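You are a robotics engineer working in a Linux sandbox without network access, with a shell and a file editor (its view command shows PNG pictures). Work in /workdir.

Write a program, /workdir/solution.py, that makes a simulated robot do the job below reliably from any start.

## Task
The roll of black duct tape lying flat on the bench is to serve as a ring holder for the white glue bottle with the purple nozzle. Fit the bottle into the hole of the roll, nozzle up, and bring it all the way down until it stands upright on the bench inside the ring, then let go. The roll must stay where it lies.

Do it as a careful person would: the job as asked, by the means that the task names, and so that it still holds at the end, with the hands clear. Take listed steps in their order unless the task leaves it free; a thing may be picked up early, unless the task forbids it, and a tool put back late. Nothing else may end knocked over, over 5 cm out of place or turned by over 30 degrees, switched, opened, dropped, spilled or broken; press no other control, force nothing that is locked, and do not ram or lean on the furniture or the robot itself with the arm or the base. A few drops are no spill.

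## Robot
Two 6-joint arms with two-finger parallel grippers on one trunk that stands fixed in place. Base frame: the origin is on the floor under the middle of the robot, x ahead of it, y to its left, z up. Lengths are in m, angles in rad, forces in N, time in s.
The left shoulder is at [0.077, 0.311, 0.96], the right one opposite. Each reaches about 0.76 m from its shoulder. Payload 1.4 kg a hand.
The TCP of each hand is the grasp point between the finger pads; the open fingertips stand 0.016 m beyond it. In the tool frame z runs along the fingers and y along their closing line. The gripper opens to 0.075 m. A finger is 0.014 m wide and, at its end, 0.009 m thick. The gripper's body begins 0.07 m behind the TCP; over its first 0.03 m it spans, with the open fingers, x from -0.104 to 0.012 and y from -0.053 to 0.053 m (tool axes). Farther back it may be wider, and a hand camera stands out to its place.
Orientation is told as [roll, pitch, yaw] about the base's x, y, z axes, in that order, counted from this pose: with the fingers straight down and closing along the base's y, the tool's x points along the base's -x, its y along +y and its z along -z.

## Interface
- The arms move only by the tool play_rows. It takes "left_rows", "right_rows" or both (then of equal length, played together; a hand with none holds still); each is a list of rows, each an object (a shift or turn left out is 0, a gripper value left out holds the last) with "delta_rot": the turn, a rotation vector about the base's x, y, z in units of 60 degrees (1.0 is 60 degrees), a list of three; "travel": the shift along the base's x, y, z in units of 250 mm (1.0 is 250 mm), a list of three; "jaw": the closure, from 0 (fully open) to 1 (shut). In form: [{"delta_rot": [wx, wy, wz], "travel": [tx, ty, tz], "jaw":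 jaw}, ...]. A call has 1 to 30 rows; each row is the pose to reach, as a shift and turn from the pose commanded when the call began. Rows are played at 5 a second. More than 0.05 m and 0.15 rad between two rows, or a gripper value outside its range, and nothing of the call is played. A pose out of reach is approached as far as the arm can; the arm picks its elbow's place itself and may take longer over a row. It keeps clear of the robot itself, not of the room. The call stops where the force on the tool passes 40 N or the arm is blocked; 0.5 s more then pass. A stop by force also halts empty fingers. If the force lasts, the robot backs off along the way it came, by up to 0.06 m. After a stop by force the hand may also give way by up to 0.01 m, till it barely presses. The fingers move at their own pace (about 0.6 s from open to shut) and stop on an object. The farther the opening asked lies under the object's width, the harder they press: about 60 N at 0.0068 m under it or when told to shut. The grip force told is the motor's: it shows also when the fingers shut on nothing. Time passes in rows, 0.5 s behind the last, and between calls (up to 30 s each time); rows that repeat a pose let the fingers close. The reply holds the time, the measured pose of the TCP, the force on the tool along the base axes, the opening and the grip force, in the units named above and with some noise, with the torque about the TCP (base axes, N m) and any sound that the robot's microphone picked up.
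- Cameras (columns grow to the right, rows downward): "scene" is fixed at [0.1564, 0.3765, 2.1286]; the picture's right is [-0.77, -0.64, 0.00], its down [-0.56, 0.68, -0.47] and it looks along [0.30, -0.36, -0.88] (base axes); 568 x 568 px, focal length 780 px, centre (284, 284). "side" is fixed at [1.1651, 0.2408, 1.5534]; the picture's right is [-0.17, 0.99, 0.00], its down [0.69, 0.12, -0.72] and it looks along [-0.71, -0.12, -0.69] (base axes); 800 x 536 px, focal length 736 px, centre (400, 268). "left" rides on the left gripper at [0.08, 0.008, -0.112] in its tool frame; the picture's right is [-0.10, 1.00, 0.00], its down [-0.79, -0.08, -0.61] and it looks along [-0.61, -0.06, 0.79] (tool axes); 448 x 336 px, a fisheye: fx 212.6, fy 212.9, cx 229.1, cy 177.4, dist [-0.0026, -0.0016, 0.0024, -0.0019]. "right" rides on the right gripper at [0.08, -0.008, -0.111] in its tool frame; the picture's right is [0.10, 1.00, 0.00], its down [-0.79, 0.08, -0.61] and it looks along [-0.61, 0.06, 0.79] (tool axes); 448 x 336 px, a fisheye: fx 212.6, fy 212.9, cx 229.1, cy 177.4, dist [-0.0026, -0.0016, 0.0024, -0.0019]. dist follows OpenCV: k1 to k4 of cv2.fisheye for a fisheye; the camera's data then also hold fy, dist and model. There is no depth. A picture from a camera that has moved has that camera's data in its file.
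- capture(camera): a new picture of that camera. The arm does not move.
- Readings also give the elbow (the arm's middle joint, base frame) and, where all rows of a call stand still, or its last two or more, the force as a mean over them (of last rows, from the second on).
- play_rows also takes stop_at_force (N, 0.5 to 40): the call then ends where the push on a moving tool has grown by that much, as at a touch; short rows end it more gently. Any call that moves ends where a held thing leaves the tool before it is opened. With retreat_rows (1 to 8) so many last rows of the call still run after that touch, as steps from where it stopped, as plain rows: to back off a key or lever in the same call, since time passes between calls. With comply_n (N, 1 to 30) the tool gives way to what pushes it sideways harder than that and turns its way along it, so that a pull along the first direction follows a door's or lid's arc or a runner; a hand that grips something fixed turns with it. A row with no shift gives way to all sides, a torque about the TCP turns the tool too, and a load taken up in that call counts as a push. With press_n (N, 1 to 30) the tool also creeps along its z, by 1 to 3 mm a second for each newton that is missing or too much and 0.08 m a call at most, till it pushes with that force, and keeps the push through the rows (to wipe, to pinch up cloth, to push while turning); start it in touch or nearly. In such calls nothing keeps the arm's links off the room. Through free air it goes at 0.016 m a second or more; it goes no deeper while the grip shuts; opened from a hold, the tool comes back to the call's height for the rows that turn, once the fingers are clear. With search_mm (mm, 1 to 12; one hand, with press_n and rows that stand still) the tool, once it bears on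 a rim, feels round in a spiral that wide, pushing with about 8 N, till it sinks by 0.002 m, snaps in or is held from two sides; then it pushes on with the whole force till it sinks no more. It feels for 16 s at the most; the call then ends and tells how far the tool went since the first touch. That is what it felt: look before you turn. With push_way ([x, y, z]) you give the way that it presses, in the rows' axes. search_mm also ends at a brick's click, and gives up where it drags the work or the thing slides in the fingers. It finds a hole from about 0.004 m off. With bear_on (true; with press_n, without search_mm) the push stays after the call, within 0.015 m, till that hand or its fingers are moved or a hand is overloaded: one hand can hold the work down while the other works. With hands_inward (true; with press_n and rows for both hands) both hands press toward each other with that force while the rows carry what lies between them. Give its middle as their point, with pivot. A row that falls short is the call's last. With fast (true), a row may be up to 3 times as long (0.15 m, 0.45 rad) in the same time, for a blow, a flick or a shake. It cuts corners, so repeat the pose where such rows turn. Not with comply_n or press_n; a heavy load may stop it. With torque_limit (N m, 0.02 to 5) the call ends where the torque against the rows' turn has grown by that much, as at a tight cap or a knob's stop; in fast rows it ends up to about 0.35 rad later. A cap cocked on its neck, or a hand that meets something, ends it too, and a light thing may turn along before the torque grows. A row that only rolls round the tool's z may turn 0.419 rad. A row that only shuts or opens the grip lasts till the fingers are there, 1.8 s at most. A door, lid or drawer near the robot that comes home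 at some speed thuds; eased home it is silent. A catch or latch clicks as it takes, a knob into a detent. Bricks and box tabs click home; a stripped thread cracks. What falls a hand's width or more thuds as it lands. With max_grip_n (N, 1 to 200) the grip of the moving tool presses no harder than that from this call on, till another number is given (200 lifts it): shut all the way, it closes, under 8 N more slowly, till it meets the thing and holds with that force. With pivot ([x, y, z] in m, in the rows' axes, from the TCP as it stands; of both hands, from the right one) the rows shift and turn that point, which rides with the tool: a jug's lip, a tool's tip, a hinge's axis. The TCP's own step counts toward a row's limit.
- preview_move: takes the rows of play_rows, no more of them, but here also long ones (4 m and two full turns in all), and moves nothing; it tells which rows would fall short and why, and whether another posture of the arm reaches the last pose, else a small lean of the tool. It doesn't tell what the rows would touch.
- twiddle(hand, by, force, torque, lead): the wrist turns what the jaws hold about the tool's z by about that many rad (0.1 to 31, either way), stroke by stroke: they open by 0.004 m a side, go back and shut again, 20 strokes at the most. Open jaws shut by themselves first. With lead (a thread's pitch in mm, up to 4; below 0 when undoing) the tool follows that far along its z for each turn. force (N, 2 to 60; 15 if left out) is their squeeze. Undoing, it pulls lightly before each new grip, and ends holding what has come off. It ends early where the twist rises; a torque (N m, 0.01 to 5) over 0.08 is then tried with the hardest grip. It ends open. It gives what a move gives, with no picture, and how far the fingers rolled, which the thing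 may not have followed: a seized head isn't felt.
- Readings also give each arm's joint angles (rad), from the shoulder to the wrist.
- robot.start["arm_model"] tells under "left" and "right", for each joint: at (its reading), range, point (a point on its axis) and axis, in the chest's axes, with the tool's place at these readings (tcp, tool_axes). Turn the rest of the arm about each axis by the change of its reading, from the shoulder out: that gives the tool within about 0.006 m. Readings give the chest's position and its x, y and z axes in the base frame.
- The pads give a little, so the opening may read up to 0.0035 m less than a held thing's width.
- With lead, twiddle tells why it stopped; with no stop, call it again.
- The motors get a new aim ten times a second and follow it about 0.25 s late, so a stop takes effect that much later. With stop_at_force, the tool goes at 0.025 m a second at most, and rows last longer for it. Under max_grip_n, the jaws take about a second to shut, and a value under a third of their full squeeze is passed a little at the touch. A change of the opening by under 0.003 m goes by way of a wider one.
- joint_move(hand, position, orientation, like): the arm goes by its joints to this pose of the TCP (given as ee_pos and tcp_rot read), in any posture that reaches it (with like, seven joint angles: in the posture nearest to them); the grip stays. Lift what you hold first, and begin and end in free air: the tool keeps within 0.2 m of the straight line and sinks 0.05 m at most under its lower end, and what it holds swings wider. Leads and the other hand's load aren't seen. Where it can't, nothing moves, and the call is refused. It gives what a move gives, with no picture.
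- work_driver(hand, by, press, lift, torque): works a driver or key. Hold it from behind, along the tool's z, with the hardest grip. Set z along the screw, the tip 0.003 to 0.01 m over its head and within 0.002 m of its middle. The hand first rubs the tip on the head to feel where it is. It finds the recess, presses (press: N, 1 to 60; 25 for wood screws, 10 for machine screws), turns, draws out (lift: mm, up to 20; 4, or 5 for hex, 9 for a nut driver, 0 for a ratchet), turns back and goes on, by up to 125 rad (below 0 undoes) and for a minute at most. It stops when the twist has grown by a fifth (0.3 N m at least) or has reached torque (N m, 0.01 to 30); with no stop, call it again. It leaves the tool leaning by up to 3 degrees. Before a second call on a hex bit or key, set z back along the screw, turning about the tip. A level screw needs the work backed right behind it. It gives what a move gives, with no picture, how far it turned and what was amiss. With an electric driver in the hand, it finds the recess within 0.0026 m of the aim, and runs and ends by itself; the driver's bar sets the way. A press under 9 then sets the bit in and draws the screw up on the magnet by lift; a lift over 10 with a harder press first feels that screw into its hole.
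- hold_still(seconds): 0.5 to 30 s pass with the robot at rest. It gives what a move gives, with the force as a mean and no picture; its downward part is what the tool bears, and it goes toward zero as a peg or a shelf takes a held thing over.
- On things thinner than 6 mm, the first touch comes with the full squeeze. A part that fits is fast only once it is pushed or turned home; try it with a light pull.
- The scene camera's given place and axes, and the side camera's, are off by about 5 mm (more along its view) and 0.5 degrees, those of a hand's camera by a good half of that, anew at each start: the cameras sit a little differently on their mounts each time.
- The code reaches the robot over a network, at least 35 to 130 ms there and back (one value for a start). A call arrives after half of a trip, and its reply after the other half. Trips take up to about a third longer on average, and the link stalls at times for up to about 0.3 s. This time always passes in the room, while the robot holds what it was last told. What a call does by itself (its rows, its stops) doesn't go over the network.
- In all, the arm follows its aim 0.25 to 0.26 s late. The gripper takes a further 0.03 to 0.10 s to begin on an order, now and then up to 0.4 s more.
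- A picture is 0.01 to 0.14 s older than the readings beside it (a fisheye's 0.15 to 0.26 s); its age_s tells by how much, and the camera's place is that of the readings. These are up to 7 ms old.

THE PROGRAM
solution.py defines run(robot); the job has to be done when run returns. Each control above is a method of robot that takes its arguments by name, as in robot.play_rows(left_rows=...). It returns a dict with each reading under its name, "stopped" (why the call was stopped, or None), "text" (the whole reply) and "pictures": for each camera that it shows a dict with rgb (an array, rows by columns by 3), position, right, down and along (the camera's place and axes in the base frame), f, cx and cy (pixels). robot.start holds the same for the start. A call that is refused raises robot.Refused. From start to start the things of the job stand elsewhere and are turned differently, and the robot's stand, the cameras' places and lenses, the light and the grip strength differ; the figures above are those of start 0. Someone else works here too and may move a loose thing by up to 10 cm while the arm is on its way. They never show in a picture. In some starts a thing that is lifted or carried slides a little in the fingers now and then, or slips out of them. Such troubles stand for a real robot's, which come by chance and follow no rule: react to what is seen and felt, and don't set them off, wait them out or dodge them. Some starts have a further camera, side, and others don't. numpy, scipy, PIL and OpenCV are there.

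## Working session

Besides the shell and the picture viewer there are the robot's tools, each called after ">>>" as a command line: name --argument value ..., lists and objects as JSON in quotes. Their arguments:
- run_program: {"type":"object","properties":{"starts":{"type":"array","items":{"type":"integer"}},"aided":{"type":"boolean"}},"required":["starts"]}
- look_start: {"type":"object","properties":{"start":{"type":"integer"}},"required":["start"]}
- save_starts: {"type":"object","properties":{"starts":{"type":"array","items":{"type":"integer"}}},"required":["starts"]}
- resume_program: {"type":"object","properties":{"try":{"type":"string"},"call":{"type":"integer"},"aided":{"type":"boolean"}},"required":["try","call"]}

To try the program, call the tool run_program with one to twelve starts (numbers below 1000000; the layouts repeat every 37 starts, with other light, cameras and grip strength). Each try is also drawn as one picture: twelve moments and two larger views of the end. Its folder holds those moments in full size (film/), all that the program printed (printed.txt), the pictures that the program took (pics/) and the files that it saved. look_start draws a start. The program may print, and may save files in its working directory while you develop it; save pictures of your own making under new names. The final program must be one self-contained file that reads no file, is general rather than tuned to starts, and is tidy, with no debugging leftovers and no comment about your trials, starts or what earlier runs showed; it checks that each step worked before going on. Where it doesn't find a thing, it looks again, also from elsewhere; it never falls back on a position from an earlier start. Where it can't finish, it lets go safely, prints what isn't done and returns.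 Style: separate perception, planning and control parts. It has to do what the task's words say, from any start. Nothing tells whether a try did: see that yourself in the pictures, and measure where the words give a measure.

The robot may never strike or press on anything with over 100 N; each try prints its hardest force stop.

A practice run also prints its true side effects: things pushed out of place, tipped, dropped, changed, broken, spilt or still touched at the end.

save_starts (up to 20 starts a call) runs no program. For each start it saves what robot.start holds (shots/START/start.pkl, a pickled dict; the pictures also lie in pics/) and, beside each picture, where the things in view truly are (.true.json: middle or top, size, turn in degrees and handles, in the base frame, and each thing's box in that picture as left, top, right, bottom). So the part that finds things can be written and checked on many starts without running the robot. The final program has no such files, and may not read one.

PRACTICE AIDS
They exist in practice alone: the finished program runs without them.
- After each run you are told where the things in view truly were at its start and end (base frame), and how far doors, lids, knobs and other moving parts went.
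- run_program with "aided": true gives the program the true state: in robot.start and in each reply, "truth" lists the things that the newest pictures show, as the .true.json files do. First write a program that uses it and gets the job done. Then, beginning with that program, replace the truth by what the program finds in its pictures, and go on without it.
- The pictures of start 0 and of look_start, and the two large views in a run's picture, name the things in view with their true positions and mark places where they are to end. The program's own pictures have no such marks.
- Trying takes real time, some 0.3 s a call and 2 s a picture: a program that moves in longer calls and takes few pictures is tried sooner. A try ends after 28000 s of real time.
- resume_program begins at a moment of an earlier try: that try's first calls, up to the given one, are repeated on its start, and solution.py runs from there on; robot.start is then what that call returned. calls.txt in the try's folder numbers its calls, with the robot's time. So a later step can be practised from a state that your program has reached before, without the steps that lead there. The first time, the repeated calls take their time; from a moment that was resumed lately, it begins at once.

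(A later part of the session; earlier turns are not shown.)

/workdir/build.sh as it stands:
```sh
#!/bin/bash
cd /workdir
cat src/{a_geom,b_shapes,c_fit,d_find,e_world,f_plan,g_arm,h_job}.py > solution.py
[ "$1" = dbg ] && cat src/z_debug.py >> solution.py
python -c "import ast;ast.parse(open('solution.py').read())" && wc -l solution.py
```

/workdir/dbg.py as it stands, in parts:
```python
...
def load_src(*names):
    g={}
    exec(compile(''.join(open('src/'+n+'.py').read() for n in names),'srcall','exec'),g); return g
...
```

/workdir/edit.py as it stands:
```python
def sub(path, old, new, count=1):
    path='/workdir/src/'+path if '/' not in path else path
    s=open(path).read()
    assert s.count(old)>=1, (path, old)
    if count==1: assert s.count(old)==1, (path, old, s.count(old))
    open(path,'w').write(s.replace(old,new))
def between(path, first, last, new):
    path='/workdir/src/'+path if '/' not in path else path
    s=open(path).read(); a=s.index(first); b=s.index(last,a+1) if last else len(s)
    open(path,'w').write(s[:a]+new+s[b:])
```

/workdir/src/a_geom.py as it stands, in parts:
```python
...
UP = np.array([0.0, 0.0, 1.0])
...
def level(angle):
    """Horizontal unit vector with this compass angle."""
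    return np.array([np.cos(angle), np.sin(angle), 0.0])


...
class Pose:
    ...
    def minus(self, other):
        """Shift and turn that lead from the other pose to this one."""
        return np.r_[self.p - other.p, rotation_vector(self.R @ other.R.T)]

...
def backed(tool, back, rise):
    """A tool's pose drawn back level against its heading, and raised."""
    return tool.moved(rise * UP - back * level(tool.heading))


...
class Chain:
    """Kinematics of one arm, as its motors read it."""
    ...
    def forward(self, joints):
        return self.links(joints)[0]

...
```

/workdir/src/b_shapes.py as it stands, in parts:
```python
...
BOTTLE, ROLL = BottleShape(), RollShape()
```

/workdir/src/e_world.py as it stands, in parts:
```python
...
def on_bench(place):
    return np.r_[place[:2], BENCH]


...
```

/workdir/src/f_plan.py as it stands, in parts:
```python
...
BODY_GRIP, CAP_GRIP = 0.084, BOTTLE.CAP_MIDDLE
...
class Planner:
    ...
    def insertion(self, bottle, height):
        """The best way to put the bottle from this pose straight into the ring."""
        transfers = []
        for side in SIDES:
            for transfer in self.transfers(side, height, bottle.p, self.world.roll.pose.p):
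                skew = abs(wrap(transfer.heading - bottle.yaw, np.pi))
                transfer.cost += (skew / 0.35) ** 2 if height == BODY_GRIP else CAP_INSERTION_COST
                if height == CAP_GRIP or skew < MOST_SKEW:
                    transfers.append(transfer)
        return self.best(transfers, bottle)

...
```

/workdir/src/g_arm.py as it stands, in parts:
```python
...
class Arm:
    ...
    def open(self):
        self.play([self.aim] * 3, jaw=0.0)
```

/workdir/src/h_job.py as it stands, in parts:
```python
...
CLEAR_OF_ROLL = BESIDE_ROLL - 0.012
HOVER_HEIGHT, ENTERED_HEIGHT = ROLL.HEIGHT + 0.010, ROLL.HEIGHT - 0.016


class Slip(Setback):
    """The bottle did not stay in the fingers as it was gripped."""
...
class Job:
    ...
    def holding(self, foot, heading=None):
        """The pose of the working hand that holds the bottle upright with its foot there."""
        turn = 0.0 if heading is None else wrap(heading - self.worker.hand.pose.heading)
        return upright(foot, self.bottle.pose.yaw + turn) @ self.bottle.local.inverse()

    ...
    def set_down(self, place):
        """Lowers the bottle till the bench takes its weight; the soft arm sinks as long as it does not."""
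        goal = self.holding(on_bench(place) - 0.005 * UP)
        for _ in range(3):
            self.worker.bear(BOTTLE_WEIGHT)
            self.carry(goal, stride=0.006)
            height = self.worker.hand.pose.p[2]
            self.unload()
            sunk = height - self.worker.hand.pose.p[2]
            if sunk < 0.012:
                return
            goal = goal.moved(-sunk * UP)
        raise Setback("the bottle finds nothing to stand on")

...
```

>>> run_program --starts '[97,98,99,100,101,111,112,113,114,115,116,117]' --aided true

```text
start 97: the program ran to its end; ended at 100 s after 46 calls; force stops 0; side effects: none; picture: runs/028_start97/film.png
truly, at the start (base frame, m): glue bottle middle [0.68, 0.024, 0.887], turned -29.0 degrees; strand board bench top middle [1.067, -0.45, 0.791], turned -90.0 degrees; duct tape roll middle [0.655, -0.099, 0.825], turned -52.0 degrees; pliers handle middle [0.654, -0.32, 0.809], turned to 0.0 degrees (shut 0.0, open 28.0)
truly, at the end (base frame, m): glue bottle middle [0.654, -0.1, 0.887], turned -35.0 degrees; strand board bench top middle [1.067, -0.45, 0.791], turned -90.0 degrees; duct tape roll middle [0.655, -0.099, 0.825], turned -52.0 degrees; oil dish middle [0.205, -0.625, 0.82], turned -90.0 degrees; paint brush middle [0.36, -0.68, 0.808], turned 94.0 degrees; pencil middle [0.425, -0.655, 0.804], turned -98.0 degrees; seam roller middle [0.619, -0.501, 0.812], turned -122.0 degrees; pliers handle middle [0.654, -0.32, 0.809], turned to 0.0 degrees (shut 0.0, open 28.0); roller wheel middle [0.658, -0.439, 0.816], turned to -0.2 degrees (shut 0.0, open 360.0); pliers middle [0.68, -0.323, 0.808], turned -121.0 degrees
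truly, parts that move: pliers handle turns from 0 (shut) to 28 (open) degrees: 0 at the start, 0 to 0 on the way, 0 at the end; roller wheel turns from 0 (shut) to 360 (open) degrees: -0.2 at the start, -0.2 to -0.2 on the way, -0.2 at the end; tape release button slides from 0 (shut) to 3 (open) mm: -0 at the start, -0 to -0 on the way, -0 at the end
left h0.084 dip20 -24>-34
Done: the bottle stands upright on the bench inside the roll.

start 98: the program ran to its end; ended at 170 s after 81 calls; force stops 0; side effects: none; picture: runs/028_start98/film.png
truly, at the start (base frame, m): glue bottle middle [0.653, 0.151, 0.887], turned 22.0 degrees; strand board bench top middle [1.067, -0.45, 0.791], turned -90.0 degrees; duct tape roll middle [0.653, -0.15, 0.825], turned -52.0 degrees; pliers handle middle [0.654, -0.32, 0.809], turned to 0.0 degrees (shut 0.0, open 28.0)
truly, at the end (base frame, m): glue bottle middle [0.658, -0.149, 0.887], turned 16.0 degrees; strand board bench top middle [1.067, -0.45, 0.791], turned -90.0 degrees; duct tape roll middle [0.655, -0.15, 0.825], turned -52.0 degrees; oil dish middle [0.205, -0.625, 0.82], turned -90.0 degrees; pencil middle [0.425, -0.655, 0.804], turned -98.0 degrees; paint brush middle [0.36, -0.68, 0.808], turned 94.0 degrees; seam roller middle [0.619, -0.501, 0.812], turned -122.0 degrees; pliers handle middle [0.654, -0.32, 0.809], turned to 0.0 degrees (shut 0.0, open 28.0); roller wheel middle [0.658, -0.439, 0.816], turned to -0.2 degrees (shut 0.0, open 360.0); pliers middle [0.68, -0.323, 0.808], turned -121.0 degrees; beeswax block middle [0.275, -0.74, 0.811], turned -78.0 degrees
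truly, parts that move: pliers handle turns from 0 (shut) to 28 (open) degrees: 0 at the start, 0 to 0 on the way, 0 at the end; roller wheel turns from 0 (shut) to 360 (open) degrees: -0.2 at the start, -0.2 to -0.2 on the way, -0.2 at the end; tape release button slides from 0 (shut) to 3 (open) mm: -0 at the start, -0 to -0 on the way, -0 at the end; measuring tape slides from 0 (shut) to 50 (open) mm: 44 at the start, 44 to 44 on the way, 44 at the end
left h0.141 dip25 -25>-16
right h0.084 dip25 28>14
Done: the bottle stands upright on the bench inside the roll.

start 99: the program ran to its end; ended at 100 s after 45 calls; force stops 0; side effects: none; picture: runs/028_start99/film.png
truly, at the start (base frame, m): glue bottle middle [0.63, 0.067, 0.887], turned -15.0 degrees; strand board bench top middle [1.067, -0.4, 0.791], turned -90.0 degrees; duct tape roll middle [0.669, -0.072, 0.825], turned -52.0 degrees
truly, at the end (base frame, m): glue bottle middle [0.668, -0.073, 0.887], turned -25.0 degrees; strand board bench top middle [1.067, -0.4, 0.791], turned -90.0 degrees; duct tape roll middle [0.669, -0.072, 0.825], turned -52.0 degrees; paint brush middle [0.36, -0.63, 0.808], turned 94.0 degrees; pencil middle [0.425, -0.605, 0.804], turned -98.0 degrees; seam roller middle [0.619, -0.451, 0.812], turned -122.0 degrees; roller wheel middle [0.658, -0.389, 0.816], turned to -0.2 degrees (shut 0.0, open 360.0); eraser middle [0.475, -0.68, 0.806], turned -65.0 degrees; pliers handle middle [0.654, -0.27, 0.809], turned to 0.0 degrees (shut 0.0, open 28.0)
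truly, parts that move: pliers handle turns from 0 (shut) to 28 (open) degrees: 0 at the start, 0 to 0 on the way, 0 at the end; roller wheel turns from 0 (shut) to 360 (open) degrees: -0.2 at the start, -0.2 to -0.2 on the way, -0.2 at the end; tape release button slides from 0 (shut) to 3 (open) mm: -0 at the start, -0 to -0 on the way, -0 at the end
left h0.084 dip20 -22>-32
Done: the bottle stands upright on the bench inside the roll.

start 100: the program ran to its end; ended at 95 s after 45 calls; force stops 0; side effects: none; picture: runs/028_start100/film.png
truly, at the start (base frame, m): glue bottle middle [0.62, 0.055, 0.887], turned 155.0 degrees; strand board bench top middle [1.017, -0.4, 0.791], turned -90.0 degrees; duct tape roll middle [0.595, -0.086, 0.825], turned -52.0 degrees; pliers handle middle [0.604, -0.27, 0.809], turned to 0.0 degrees (shut 0.0, open 28.0)
truly, at the end (base frame, m): glue bottle middle [0.596, -0.086, 0.887], turned 143.0 degrees; strand board bench top middle [1.017, -0.4, 0.791], turned -90.0 degrees; duct tape roll middle [0.595, -0.086, 0.825], turned -52.0 degrees; pencil middle [0.375, -0.605, 0.804], turned -98.0 degrees; seam roller middle [0.569, -0.451, 0.812], turned -122.0 degrees; oil dish middle [0.155, -0.575, 0.82], turned -90.0 degrees; paint brush middle [0.31, -0.63, 0.808], turned 94.0 degrees; roller wheel middle [0.608, -0.389, 0.816], turned to -0.2 degrees (shut 0.0, open 360.0); pliers handle middle [0.604, -0.27, 0.809], turned to 0.0 degrees (shut 0.0, open 28.0); pliers middle [0.63, -0.273, 0.808], turned -121.0 degrees; eraser middle [0.425, -0.68, 0.806], turned -65.0 degrees; beeswax block middle [0.225, -0.69, 0.811], turned -78.0 degrees; tape measure middle [0.623, -0.559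, 0.817], turned -21.0 degrees; tape release button middle [0.646, -0.532, 0.817], slid to -0.0 (shut 0.0, open 0.003)
truly, parts that move: pliers handle turns from 0 (shut) to 28 (open) degrees: 0 at the start, 0 to 0 on the way, 0 at the end; roller wheel turns from 0 (shut) to 360 (open) degrees: -0.2 at the start, -0.2 to -0.2 on the way, -0.2 at the end; tape release button slides from 0 (shut) to 3 (open) mm: -0 at the start, -0 to -0 on the way, -0 at the end
left h0.084 dip25 -24>-37
Done: the bottle stands upright on the bench inside the roll.

start 101: the program ran to its end; ended at 101 s after 50 calls; force stops 0; side effects: none; picture: runs/028_start101/film.png
truly, at the start (base frame, m): glue bottle middle [0.586, 0.121, 0.887], turned 24.0 degrees; strand board bench top middle [1.067, -0.4, 0.791], turned -90.0 degrees; duct tape roll middle [0.605, -0.053, 0.825], turned -52.0 degrees
truly, at the end (base frame, m): glue bottle middle [0.609, -0.051, 0.887], turned 22.0 degrees; strand board bench top middle [1.067, -0.4, 0.791], turned -90.0 degrees; duct tape roll middle [0.606, -0.053, 0.825], turned -52.0 degrees; oil dish middle [0.205, -0.575, 0.82], turned -90.0 degrees; paint brush middle [0.36, -0.63, 0.808], turned 94.0 degrees; pencil middle [0.425, -0.605, 0.804], turned -98.0 degrees; beeswax block middle [0.275, -0.69, 0.811], turned -78.0 degrees; seam roller middle [0.62, -0.451, 0.812], turned -122.0 degrees; roller wheel middle [0.659, -0.388, 0.816], turned to -0.2 degrees (shut 0.0, open 360.0); eraser middle [0.475, -0.68, 0.806], turned -65.0 degrees; pliers handle middle [0.654, -0.27, 0.809], turned to 0.0 degrees (shut 0.0, open 28.0)
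truly, parts that move: pliers handle turns from 0 (shut) to 28 (open) degrees: 0 at the start, 0 to 0 on the way, 0 at the end; roller wheel turns from 0 (shut) to 360 (open) degrees: -0.2 at the start, -0.2 to -0.2 on the way, -0.2 at the end
right h0.084 dip25 28>24
Done: the bottle stands upright on the bench inside the roll.

start 111: the program ran to its end; ended at 178 s after 84 calls; force stops 0; side effects: none; picture: runs/028_start111/film.png
truly, at the start (base frame, m): glue bottle middle [0.666, 0.082, 0.887], turned 83.0 degrees; strand board bench top middle [1.067, -0.45, 0.791], turned -90.0 degrees; duct tape roll middle [0.706, -0.068, 0.825], turned -52.0 degrees; pliers handle middle [0.654, -0.32, 0.809], turned to 0.0 degrees (shut 0.0, open 28.0)
truly, at the end (base frame, m): glue bottle middle [0.711, -0.067, 0.887], turned 22.0 degrees; strand board bench top middle [1.067, -0.45, 0.791], turned -90.0 degrees; duct tape roll middle [0.707, -0.068, 0.825], turned -52.0 degrees; oil dish middle [0.205, -0.625, 0.82], turned -90.0 degrees; pencil middle [0.425, -0.655, 0.804], turned -98.0 degrees; paint brush middle [0.36, -0.68, 0.808], turned 94.0 degrees; seam roller middle [0.619, -0.501, 0.812], turned -122.0 degrees; pliers handle middle [0.654, -0.32, 0.809], turned to 0.0 degrees (shut 0.0, open 28.0); roller wheel middle [0.658, -0.439, 0.816], turned to -0.2 degrees (shut 0.0, open 360.0); pliers middle [0.68, -0.323, 0.808], turned -121.0 degrees
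truly, parts that move: pliers handle turns from 0 (shut) to 28 (open) degrees: 0 at the start, 0 to 0 on the way, 0 at the end; roller wheel turns from 0 (shut) to 360 (open) degrees: -0.2 at the start, -0.2 to -0.2 on the way, -0.2 at the end; tape release button slides from 0 (shut) to 3 (open) mm: -0 at the start, -0 to -0 on the way, -0 at the end
left h0.141 dip15 10>-44
right h0.084 dip20 28>20
Done: the bottle stands upright on the bench inside the roll.

start 112: the program ran to its end; ended at 102 s after 45 calls; force stops 0; side effects: none; picture: runs/028_start112/film.png
truly, at the start (base frame, m): glue bottle middle [0.749, -0.083, 0.887], turned -173.0 degrees; strand board bench top middle [1.067, -0.45, 0.791], turned -90.0 degrees; duct tape roll middle [0.627, -0.107, 0.825], turned -52.0 degrees
truly, at the end (base frame, m): glue bottle middle [0.628, -0.106, 0.887], turned -171.0 degrees; strand board bench top middle [1.067, -0.45, 0.791], turned -90.0 degrees; duct tape roll middle [0.627, -0.107, 0.825], turned -52.0 degrees; oil dish middle [0.205, -0.625, 0.82], turned -90.0 degrees; paint brush middle [0.36, -0.68, 0.808], turned 94.0 degrees; pencil middle [0.425, -0.655, 0.804], turned -98.0 degrees; seam roller middle [0.619, -0.501, 0.812], turned -122.0 degrees; pliers handle middle [0.654, -0.32, 0.809], turned to 0.0 degrees (shut 0.0, open 28.0); roller wheel middle [0.658, -0.439, 0.816], turned to -0.2 degrees (shut 0.0, open 360.0); beeswax block middle [0.275, -0.74, 0.811], turned -78.0 degrees; pliers middle [0.68, -0.323, 0.808], turned -121.0 degrees
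truly, parts that move: pliers handle turns from 0 (shut) to 28 (open) degrees: 0 at the start, 0 to 0 on the way, 0 at the end; roller wheel turns from 0 (shut) to 360 (open) degrees: -0.2 at the start, -0.2 to -0.2 on the way, -0.2 at the end
right h0.141 dip15 18>19
Done: the bottle stands upright on the bench inside the roll.

start 113: the program ran to its end; ended at 113 s after 53 calls; force stops 0; side effects: none; picture: runs/028_start113/film.png
truly, at the start (base frame, m): glue bottle middle [0.553, 0.183, 0.887], turned -98.0 degrees; strand board bench top middle [1.017, -0.35, 0.791], turned -90.0 degrees; duct tape roll middle [0.557, -0.04, 0.825], turned -52.0 degrees; pliers handle middle [0.604, -0.22, 0.809], turned to 0.0 degrees (shut 0.0, open 28.0); pliers middle [0.63, -0.223, 0.808], turned -121.0 degrees
truly, at the end (base frame, m): glue bottle middle [0.561, -0.04, 0.887], turned -127.0 degrees; strand board bench top middle [1.017, -0.35, 0.791], turned -90.0 degrees; duct tape roll middle [0.557, -0.04, 0.825], turned -52.0 degrees; oil dish middle [0.155, -0.525, 0.82], turned -90.0 degrees; pencil middle [0.375, -0.555, 0.804], turned -98.0 degrees; paint brush middle [0.31, -0.58, 0.808], turned 94.0 degrees; seam roller middle [0.569, -0.401, 0.812], turned -122.0 degrees; beeswax block middle [0.225, -0.64, 0.811], turned -78.0 degrees; roller wheel middle [0.608, -0.339, 0.816], turned to -0.2 degrees (shut 0.0, open 360.0); eraser middle [0.425, -0.63, 0.806], turned -65.0 degrees; pliers handle middle [0.604, -0.22, 0.809], turned to 0.0 degrees (shut 0.0, open 28.0); pliers middle [0.63, -0.223, 0.808], turned -121.0 degrees; tape measure middle [0.623, -0.509, 0.817], turned -21.0 degrees; tape release button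 middle [0.646, -0.482, 0.817], slid to -0.0 (shut 0.0, open 0.003)
truly, parts that move: pliers handle turns from 0 (shut) to 28 (open) degrees: 0 at the start, 0 to 0 on the way, 0 at the end; roller wheel turns from 0 (shut) to 360 (open) degrees: -0.2 at the start, -0.2 to -0.2 on the way, -0.2 at the end; tape release button slides from 0 (shut) to 3 (open) mm: -0 at the start, -0 to -0 on the way, -0 at the end
right h0.084 dip20 64>37
Done: the bottle stands upright on the bench inside the roll.

start 114: the program ran to its end; ended at 232 s after 106 calls; force stops 0; side effects: none; picture: runs/028_start114/film.png
truly, at the start (base frame, m): glue bottle middle [0.631, 0.09, 0.887], turned 99.0 degrees; strand board bench top middle [1.117, -0.4, 0.791], turned -90.0 degrees; duct tape roll middle [0.679, -0.06, 0.825], turned -52.0 degrees
truly, at the end (base frame, m): glue bottle middle [0.682, -0.059, 0.887], turned 22.0 degrees; strand board bench top middle [1.117, -0.4, 0.791], turned -90.0 degrees; duct tape roll middle [0.679, -0.06, 0.825], turned -52.0 degrees; oil dish middle [0.255, -0.575, 0.82], turned -90.0 degrees; paint brush middle [0.41, -0.63, 0.808], turned 94.0 degrees; pencil middle [0.475, -0.605, 0.804], turned -98.0 degrees; beeswax block middle [0.325, -0.69, 0.811], turned -78.0 degrees; seam roller middle [0.669, -0.451, 0.812], turned -122.0 degrees
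truly, parts that move: pliers handle turns from 0 (shut) to 28 (open) degrees: 0 at the start, 0 to 0 on the way, 0 at the end; roller wheel turns from 0 (shut) to 360 (open) degrees: -0.2 at the start, -0.2 to -0.2 on the way, -0.2 at the end
left h0.141 dip25 10>-50
Setback: the grip closed from 0.029 m to 0.000 m
left h0.141 dip25 10>-50
right h0.084 dip20 33>21
Done: the bottle stands upright on the bench inside the roll.

start 115: the program ran to its end; ended at 171 s after 88 calls; force stops 0; side effects: none; picture: runs/028_start115/film.png
truly, at the start (base frame, m): glue bottle middle [0.56, 0.21, 0.887], turned -109.0 degrees; strand board bench top middle [1.017, -0.4, 0.791], turned -90.0 degrees; duct tape roll middle [0.594, -0.08, 0.825], turned -52.0 degrees; pliers handle middle [0.604, -0.27, 0.809], turned to 0.0 degrees (shut 0.0, open 28.0)
truly, at the end (base frame, m): glue bottle middle [0.598, -0.08, 0.887], turned -155.0 degrees; strand board bench top middle [1.017, -0.4, 0.791], turned -90.0 degrees; duct tape roll middle [0.594, -0.08, 0.825], turned -52.0 degrees; oil dish middle [0.155, -0.575, 0.82], turned -90.0 degrees; pencil middle [0.375, -0.605, 0.804], turned -98.0 degrees; paint brush middle [0.31, -0.63, 0.808], turned 94.0 degrees; seam roller middle [0.57, -0.451, 0.812], turned -122.0 degrees; roller wheel middle [0.609, -0.388, 0.816], turned to -0.2 degrees (shut 0.0, open 360.0); pliers handle middle [0.604, -0.27, 0.809], turned to 0.0 degrees (shut 0.0, open 28.0); beeswax block middle [0.225, -0.69, 0.811], turned -78.0 degrees; pliers middle [0.63, -0.273, 0.808], turned -120.0 degrees; eraser middle [0.425, -0.68, 0.806], turned -65.0 degrees; tape measure middle [0.623, -0.558, 0.817], turned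 -21.0 degrees; tape release button middle [0.646, -0.531, 0.817], slid to -0.0 (shut 0.0, open 0.003)
truly, parts that move: pliers handle turns from 0 (shut) to 28 (open) degrees: 0 at the start, 0 to 0 on the way, 0 at the end; roller wheel turns from 0 (shut) to 360 (open) degrees: -0.2 at the start, -0.2 to -0.2 on the way, -0.2 at the end; tape release button slides from 0 (shut) to 3 (open) mm: -0 at the start, -0 to -0 on the way, -0 at the end
left h0.141 dip25 0>-27
right h0.084 dip25 41>23
Done: the bottle stands upright on the bench inside the roll.

start 116: the program ran to its end; ended at 101 s after 47 calls; force stops 0; side effects: none; picture: runs/028_start116/film.png
truly, at the start (base frame, m): glue bottle middle [0.543, -0.026, 0.887], turned -17.0 degrees; strand board bench top middle [1.017, -0.45, 0.791], turned -90.0 degrees; duct tape roll middle [0.585, -0.141, 0.825], turned -52.0 degrees; pliers handle middle [0.604, -0.32, 0.809], turned to 0.0 degrees (shut 0.0, open 28.0); pliers middle [0.63, -0.323, 0.808], turned -121.0 degrees
truly, at the end (base frame, m): glue bottle middle [0.586, -0.14, 0.887], turned -35.0 degrees; strand board bench top middle [1.017, -0.45, 0.791], turned -90.0 degrees; duct tape roll middle [0.585, -0.141, 0.825], turned -52.0 degrees; oil dish middle [0.155, -0.625, 0.82], turned -90.0 degrees; pencil middle [0.375, -0.655, 0.804], turned -98.0 degrees; seam roller middle [0.569, -0.501, 0.812], turned -122.0 degrees; paint brush middle [0.31, -0.68, 0.808], turned 94.0 degrees; pliers handle middle [0.604, -0.32, 0.809], turned to 0.0 degrees (shut 0.0, open 28.0); roller wheel middle [0.608, -0.439, 0.816], turned to -0.2 degrees (shut 0.0, open 360.0); pliers middle [0.63, -0.323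, 0.808], turned -121.0 degrees; beeswax block middle [0.225, -0.74, 0.811], turned -78.0 degrees
truly, parts that move: pliers handle turns from 0 (shut) to 28 (open) degrees: 0 at the start, 0 to 0 on the way, 0 at the end; roller wheel turns from 0 (shut) to 360 (open) degrees: -0.2 at the start, -0.2 to -0.2 on the way, -0.2 at the end; tape release button slides from 0 (shut) to 3 (open) mm: -0 at the start, -0 to -0 on the way, -0 at the end
left h0.084 dip20 -23>-40
Done: the bottle stands upright on the bench inside the roll.

start 117: the program ran to its end; ended at 179 s after 72 calls; force stops 0; side effects: none; picture: runs/028_start117/film.png
truly, at the start (base frame, m): glue bottle middle [0.71, 0.019, 0.887], turned 110.0 degrees; strand board bench top middle [1.067, -0.4, 0.791], turned -90.0 degrees; duct tape roll middle [0.641, -0.101, 0.825], turned -52.0 degrees; pliers handle middle [0.654, -0.27, 0.809], turned to 0.0 degrees (shut 0.0, open 28.0); pliers middle [0.68, -0.273, 0.808], turned -121.0 degrees
truly, at the end (base frame, m): glue bottle middle [0.641, -0.102, 0.887], turned 123.0 degrees; strand board bench top middle [1.067, -0.4, 0.791], turned -90.0 degrees; duct tape roll middle [0.641, -0.101, 0.825], turned -52.0 degrees; paint brush middle [0.36, -0.63, 0.808], turned 94.0 degrees; pencil middle [0.425, -0.605, 0.804], turned -98.0 degrees; seam roller middle [0.619, -0.451, 0.812], turned -122.0 degrees; roller wheel middle [0.658, -0.389, 0.816], turned to -0.2 degrees (shut 0.0, open 360.0); pliers handle middle [0.654, -0.27, 0.809], turned to 0.0 degrees (shut 0.0, open 28.0); eraser middle [0.475, -0.68, 0.806], turned -65.0 degrees; pliers middle [0.68, -0.273, 0.808], turned -121.0 degrees
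truly, parts that move: pliers handle turns from 0 (shut) to 28 (open) degrees: 0 at the start, 0 to 0 on the way, 0 at the end; roller wheel turns from 0 (shut) to 360 (open) degrees: -0.2 at the start, -0.2 to -0.2 on the way, -0.2 at the end; tape release button slides from 0 (shut) to 3 (open) mm: -0 at the start, -0 to -0 on the way, -0 at the end
left h0.084 dip20 -44>-35
Setback: the grip closed from 0.049 m to 0.029 m
left h0.084 dip20 -36>-35
Done: the bottle stands upright on the bench inside the roll.
```

```bash
cd /workdir && python stats.py '028_*' | cut -c1-110; cat > t_down.py <<'EOF'
import sys
from dbg import *
globals().update(load_src('a_geom','b_shapes','c_fit','d_find','e_world','f_plan','g_arm'))
np.set_printoptions(precision=1)
for run in [r for p in sys.argv[1:] for r in sorted(glob.glob('runs/'+p))]:
    P,S=pickle.load(open(run+'/plays.pkl','rb'))
    k=max(i for i,p in enumerate(P) if p['jaw']==0.0); s=P[k]['side']; C=Chain(S,s); r0=np.array(P[k-5]['tr'][1]['centre'])
    h=C.forward(P[k]['j']).heading; A=np.array([level(h),level(h+np.pi/2),UP]); t0=C.forward(P[k-3]['j'])
    print(run[5:],s[0],end=' ')
    for p in P[k-3:k+2]:
        b,r=p['tr']; T=C.forward(p['j']); d=T.minus(t0)
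        o=A@(np.array(b['centre'])-r0-[0,0,0.0623])*1000
        print(f"| L{p['load']:.0f} {o[0]:+.0f},{o[1]:+.0f},{o[2]:.0f} t{b['tilt']} r{1000*np.linalg.norm(np.array(r['centre'])-r0):.0f} h{1000*A[0]@d[:3]:+.0f} p{np.degrees(A[1]@d[3:]):+.1f}",end=' ')
    print()
EOF
python t_down.py '02[78]_*'
```

```text
028_start97 t100 roll0 end1 tilt2 minz99 hov[6, 4] looks10 minroll0.46 minbot0.42 err3.6 stops 0 setbacks 0 Do
028_start98 t170 roll2 end3 tilt2 minz99 hov[1] looks18 minroll0.28 minbot0.40 err5.4 stops 0 setbacks 0 Done:
028_start99 t100 roll0 end1 tilt2 minz25 hov[17, 1] looks10 minroll0.53 minbot0.37 err8.2 stops 0 setbacks 0 D
028_start100 t94 roll0 end1 tilt1 minz99 hov[1] looks10 minroll0.48 minbot0.45 err3.7 stops 0 setbacks 0 Done:
028_start101 t100 roll1 end4 tilt1 minz99 hov[3, 1] looks11 minroll0.39 minbot0.38 err2.6 stops 0 setbacks 0 D
028_start111 t178 roll1 end4 tilt3 minz99 hov[4] looks18 minroll0.43 minbot0.38 err1.8 stops 0 setbacks 0 Done
028_start112 t102 roll0 end1 tilt1 minz23 hov[1] looks10 minroll0.47 minbot0.50 err2.7 stops 0 setbacks 0 Done
028_start113 t112 roll0 end4 tilt1 minz99 hov[2] looks11 minroll0.46 minbot0.42 err4.9 stops 0 setbacks 0 Done
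028_start114 t232 roll0 end3 tilt1 minz99 hov[2] looks21 minroll0.39 minbot0.41 err2.0 stops 1 setbacks 1 Done
028_start115 t171 roll0 end4 tilt2 minz99 hov[7, 1] looks20 minroll0.34 minbot0.41 err6.2 stops 0 setbacks 0 D
028_start116 t101 roll0 end1 tilt2 minz24 hov[21, 2] looks10 minroll0.49 minbot0.38 err5.1 stops 0 setbacks 0 
028_start117 t179 roll0 end1 tilt7 minz99 hov[1] looks15 minroll0.49 minbot0.35 err4.7 stops 0 setbacks 1 Done
027_start83 r | L3 -1,+1,37 t1 r0 h+0 p+0.0 | L3 +0,+1,1 t1 r0 h+1 p-0.5 | L0 +0,+1,1 t1 r0 h+1 p-0.3 | L0 +2,-0,-0 t0 r0 h+1 p-0.3 | L0 +2,-0,-0 t0 r0 h-88 p-0.0 
027_start90 l | L3 -3,-0,37 t1 r0 h+0 p+0.0 | L3 -2,-2,2 t4 r0 h+3 p-0.5 | L0 -2,-2,2 t4 r0 h+3 p-0.2 | L0 +4,-2,-0 t0 r1 h+3 p-0.2 | L0 +4,-2,-0 t0 r1 h-91 p+0.1 
027_start91 r | L3 +0,+0,36 t0 r0 h+0 p+0.0 | L3 +1,+1,1 t1 r0 h+1 p-0.9 | L0 +1,+1,1 t1 r0 h+1 p-0.7 | L0 +2,+0,-0 t0 r0 h+1 p-0.7 | L0 +2,+0,-0 t0 r0 h-92 p-0.5 
027_start92 l | L3 +0,+0,37 t1 r0 h+0 p+0.0 | L3 +1,+0,1 t1 r0 h+1 p-0.3 | L0 +0,+0,1 t1 r0 h+0 p-0.1 | L0 +2,+1,-0 t0 r0 h+0 p-0.1 | L0 +2,+1,-0 t0 r0 h-81 p+0.2 
027_start93 l | L3 -0,-1,35 t1 r0 h+0 p+0.0 | L3 -0,-1,1 t1 r0 h+1 p-0.7 | L0 -0,-1,1 t1 r0 h+1 p-0.2 | L0 +1,-2,-0 t0 r0 h+1 p-0.5 | L0 +1,-2,-0 t0 r0 h-73 p-0.1 
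027_start94 l | L3 -1,-3,34 t0 r0 h+0 p+0.0 | L3 +1,-2,1 t0 r0 h+3 p-0.5 | L0 +1,-2,1 t0 r0 h+2 p-0.4 | L0 +2,-1,-0 t0 r0 h+2 p-0.4 | L0 +2,-1,-0 t0 r0 h-83 p-0.3 
027_start95 r | L3 -1,+1,34 t1 r0 h+0 p+0.0 | L3 +1,+1,1 t1 r0 h+2 p-0.2 | L0 +1,+1,1 t1 r0 h+1 p+0.1 | L0 +2,+0,-0 t0 r0 h+2 p-0.2 | L0 +2,+0,-0 t0 r0 h-78 p-0.0 
027_start96 r | L3 +3,+1,36 t1 r0 h+0 p+0.0 | L3 +2,+0,1 t1 r0 h-1 p-0.4 | L0 +2,+0,1 t1 r0 h-1 p-0.2 | L0 +3,-1,-0 t0 r0 h-1 p-0.2 | L0 +3,-1,-0 t0 r0 h-100 p-0.2 
028_start100 l | L3 -1,+0,35 t1 r0 h+0 p+0.0 | L3 +1,+1,1 t1 r0 h+2 p-0.2 | L0 -1,+1,1 t1 r0 h+1 p+0.5 | L0 +1,+1,-0 t0 r0 h+2 p+0.3 | L0 +1,+1,-0 t0 r0 h-83 p+0.6 
028_start101 r | L3 +0,+0,33 t0 r0 h+0 p+0.0 | L3 +2,-0,1 t1 r0 h+3 p-1.3 | L0 +2,-0,1 t1 r0 h+2 p-1.1 | L0 +4,-0,-0 t0 r1 h+2 p-1.1 | L0 +4,-0,-0 t0 r1 h-92 p-1.1 
028_start111 r | L3 +1,+2,36 t2 r0 h+0 p+0.0 | L3 +2,+0,1 t2 r1 h+1 p-0.3 | L0 +2,+0,1 t2 r1 h+1 p-0.2 | L0 +5,-1,-0 t0 r1 h+1 p-0.2 | L0 +5,-1,-0 t0 r1 h-83 p+0.1 
028_start112 r | L3 -3,+0,34 t0 r0 h+0 p+0.0 | L3 +0,+0,1 t1 r0 h+2 p-0.9 | L0 +0,+0,1 t1 r0 h+2 p-0.7 | L0 +1,+1,-0 t0 r0 h+2 p-0.7 | L0 +1,+1,-0 t0 r0 h-110 p-0.5 
028_start113 r | L3 +1,-2,34 t0 r0 h+0 p+0.0 | L3 +3,-2,1 t1 r0 h+2 p-0.8 | L0 +3,-2,1 t1 r0 h+1 p-0.5 | L0 +3,-2,-0 t0 r0 h+2 p-0.7 | L0 +3,-2,-0 t0 r0 h-108 p-0.6 
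028_start114 r | L3 -2,+1,31 t0 r0 h+0 p+0.0 | L3 +1,+1,1 t1 r0 h+3 p-1.2 | L0 +1,+1,1 t1 r0 h+3 p-1.1 | L0 +3,-0,-0 t0 r0 h+2 p-1.1 | L0 +3,-0,-0 t0 r0 h-92 p-0.1 
028_start115 r | L3 -0,-1,34 t0 r0 h+0 p+0.0 | L3 +2,-1,1 t1 r0 h+3 p-0.6 | L0 +2,-1,1 t1 r0 h+3 p-0.5 | L0 +4,-2,-0 t0 r0 h+3 p-0.5 | L0 +4,-2,-0 t0 r0 h-103 p-0.5 
028_start116 l | L3 -1,-2,35 t1 r0 h+0 p+0.0 | L3 -1,+1,1 t1 r0 h+1 p+0.1 | L0 -1,+1,1 t1 r0 h+1 p+0.3 | L0 +0,+1,-0 t0 r0 h+0 p+0.6 | L0 +0,+1,-0 t0 r0 h-78 p+0.7 
028_start117 l | L3 -2,-0,36 t1 r0 h+0 p+0.0 | L3 +0,+0,1 t1 r0 h+2 p+0.2 | L0 +0,+0,1 t0 r0 h+2 p+0.9 | L0 +1,-1,-0 t0 r0 h+2 p+0.6 | L0 +1,-1,-0 t0 r0 h-80 p+1.2 
028_start97 l | L3 -1,-1,37 t1 r0 h+0 p+0.0 | L3 +1,-2,4 t1 r0 h+2 p-0.2 | L0 -0,-1,1 t1 r0 h-1 p+0.7 | L0 -0,-1,-0 t0 r0 h+0 p+0.2 | L0 -0,-1,-0 t0 r0 h-53 p+0.6 
028_start98 r | L3 -2,+1,30 t1 r0 h+0 p+0.0 | L3 +3,+0,1 t2 r2 h+5 p-1.2 | L0 +3,+0,1 t2 r2 h+5 p-1.1 | L0 +5,-0,-0 t0 r2 h+4 p-1.1 | L0 +5,-0,-0 t0 r2 h-90 p-0.8 
028_start99 l | L3 -1,-2,36 t2 r0 h+0 p+0.0 | L3 -1,-2,2 t1 r0 h+1 p+0.3 | L0 -1,-2,1 t1 r0 h-0 p+0.7 | L0 -0,-1,-0 t0 r0 h+0 p+0.7 | L0 -0,-1,-0 t0 r0 h-67 p+1.1 
```

```bash
cd /workdir && cut -c1-140 runs/028_start117/trace.txt | sed -n 2,22p; python - <<'EOF'
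import pickle,glob,numpy as np
# body grips: opening at the grip against whether the grip later changed
rows=[]
for run in sorted(glob.glob('/workdir/runs/01[3-5]*')+glob.glob('/workdir/runs/019*')+glob.glob('/workdir/runs/02[178]*')):
    P,S=pickle.load(open(run+'/plays.pkl','rb')); w=None
    for p in P:
        if p['jaw']==1.0 and p['opening']>0.036: w=p['opening']; side=p['side']; rows.append([round(1000*w,1),None,run[-11:]]); continue
        if p['jaw']==0.0: w=None
        if w and p['side']==side and abs(p['opening']-w)>0.0025: rows[-1][1]=round(1000*p['opening']); w=None
rows.sort(key=lambda r:r[0]); print(len(rows)); print([(a,b) for a,b,c in rows])
EOF
```

```text
   0.0    true [0.71, 0.019, 0.887] 110.0 0 [0.641, -0.101, 0.825] op [0.0752, 0.0747]
   0.0 do_transfer left h0.084 dip20 -44>-35
   6.3 anchor right load 0.0 moved [0.  0.1 0.1] dt 6.3 None
  11.4 pick_up 
  12.3 anchor left load 0.0 moved [0. 0. 0.] dt 0.9 None
  19.7 follow_moves False [('b', np.float64(0.1)), ('r', np.float64(0.1))]
  19.7 look0 0.55/212 0.49/156 0.54/104 0.52/205 off [ 69.1 121.3   0.1] err [0.2 1.4 0.6] yaw 0 tilt 0.0/0  l:d1.00 22.9mm 5.0 r:d1.00 4.5m
  30.7 look1 0.49/271 0.62/95 0.53/104 0.52/202 off [ 69.8 121.7   0.3] err [0.8 1.7 0.8] yaw -0 tilt 0.1/0  l:d0.45 4.6mm 0.3 r:d0.10 0.2mm
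  38.3 look2 0.42/279 0.67/119 0.50/74 0.51/206 off [ 69.7 121.7  -0.1] err [0.7 1.7 0.4] yaw -0 tilt 0.0/0  l:d0.34 2.3mm 0.6 r:d0.10 0.1mm
  46.1 look3 0.40/294 0.61/106 0.44/90 0.53/210 off [ 69.9 119.7   5.8] err [ 3.   4.7 -2.7] yaw -1 tilt 2.1/0  l:d0.32 6.0mm 2.9 r:d0.10 0.
  46.1    true [0.709, 0.017, 0.896] 111.0 0 [0.641, -0.101, 0.825] op [0.0493, 0.0747]
  52.7  ! do_transfer the grip closed from 0.049 m to 0.029 m
  52.7 let_go 
  52.7 put_down_safely 
  52.7 look4 0.54/220 0.51/102 0.46/77 0.49/218 off [ 56.  103.5  -1.2] err [ 0.6  1.9 -3.2] yaw -2 tilt 6.1/7  l:d0.41 2.4mm 3.0 r:d0.10 0.
  52.7 set_down 
  68.8    true [0.696, -0.003, 0.888] 121.0 1 [0.641, -0.101, 0.825] op [0.0287, 0.0747]
  68.8    true [0.696, -0.003, 0.888] 121.0 1 [0.641, -0.101, 0.825] op [0.0287, 0.0747]
  68.8 release 
  79.8    true [0.696, -0.002, 0.887] 121.0 0 [0.641, -0.101, 0.825] op [0.0744, 0.0747]
  92.3 find_things 
64
[(40.5, 36), (40.6, None), (40.7, None), (40.7, None), (40.8, None), (40.8, None), (40.8, None), (40.9, None), (40.9, 30), (40.9, None), (40.9, None), (40.9, None), (41.0, None), (41.0, None), (41.0, None), (41.0, None), (41.0, None), (41.0, None), (41.0, None), (41.1, None), (41.1, None), (41.1, None), (41.1, 8), (41.1, None), (41.1, None), (41.1, None), (41.1, None), (41.2, None), (41.2, None), (41.2, None), (41.2, None), (41.3, None), (41.6, None), (41.9, None), (42.0, None), (42.0, None), (42.0, None), (42.1, None), (42.3, None), (42.4, None), (42.4, None), (42.5, None), (42.6, None), (42.6, None), (42.7, None), (42.9, None), (43.0, None), (43.2, None), (43.4, None), (43.6, None), (43.7, None), (43.7, None), (43.7, None), (43.8, None), (43.8, None), (44.0, None), (44.2, 29), (46.9, 43), (47.7, None), (48.6, None), (49.0, 43), (49.3, 29), (49.8, None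), (51.4, 46)]
```

```bash
cd /workdir && cp -r src old/src_v4 && python t_plan.py > /tmp/p0.txt; python - <<'EOF'
from edit import *
sub('f_plan.py','(skew / 0.35) ** 2 if height == BODY_GRIP','(skew / 0.3) ** 3 if height == BODY_GRIP')
sub('h_job.py','''        goal = self.holding(on_bench(place) - 0.005 * UP)
''','''        goal = backed(self.holding(on_bench(place)), LANDING_CREEP, -0.005)
''')
sub('h_job.py','''HOVER_HEIGHT, ENTERED_HEIGHT = ROLL.HEIGHT + 0.010, ROLL.HEIGHT - 0.016
''','''HOVER_HEIGHT, ENTERED_HEIGHT = ROLL.HEIGHT + 0.010, ROLL.HEIGHT - 0.016
# The soft wrist swings the bottle's foot forward by this much as the bench takes the weight.
LANDING_CREEP = 0.002
''')
EOF
python t_plan.py > /tmp/p1.txt; paste -d'\n' <(sed -E 's/ w\([^)]*\)| r[0-9]+| [0-9]+s$//g' /tmp/p0.txt) <(sed -E 's/ w\([^)]*\)| r[0-9]+| [0-9]+s$//g' /tmp/p1.txt) | awk 'NR%2{a=$0;next}{x=a;y=$0;gsub(/ c[0-9.]+/,"",x);gsub(/ c[0-9.]+/,"",y); if(x!=y){print "old",a; print "new",$0}}'; grep -c SETBACK /tmp/p1.txt; grep -o ' sk-\?[0-9]* c' /tmp/p1.txt | tr -d 'skc\n'
```

```text
old  6 | l body dip20 h-43>-35 sk27 c6.8
new  6 | l cap dip5 h-43>-3 sk27 c8.1 d0.00 | l body dip20 h-23>-35 sk7 c2.5
old  9 | l cap dip15 h-48>-6 sk-24 c7.1 d0.22 | r body dip20 h15>17 sk-3 c0.6
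new  9 | l cap dip15 h-48>-6 sk-24 c7.1 d0.22 | r body dip20 h25>17 sk7 c0.6
old 22 | l body dip25 h-60>-35 sk31 c4.2
new 22 | l cap dip25 h10>-47 sk-79 c5.0 d0.18 | r body dip25 h29>21 sk-4 c0.0
old 25 | l body dip20 h-12>-31 sk3 c2.6
new 25 | l body dip20 h-22>-31 sk-7 c2.6
0
 -73  -1  10  -18  11  -70  -2  -7  27  7  -10  16  -24  7  -10  -3  -3  -50  -1  70  20  8  -10  -81  -8  1  4  13  14  -79  -4  5  -46  -2  -7  1  5 
```

```bash
cd /workdir && ./build.sh dbg
```

```text
1542 solution.py
```

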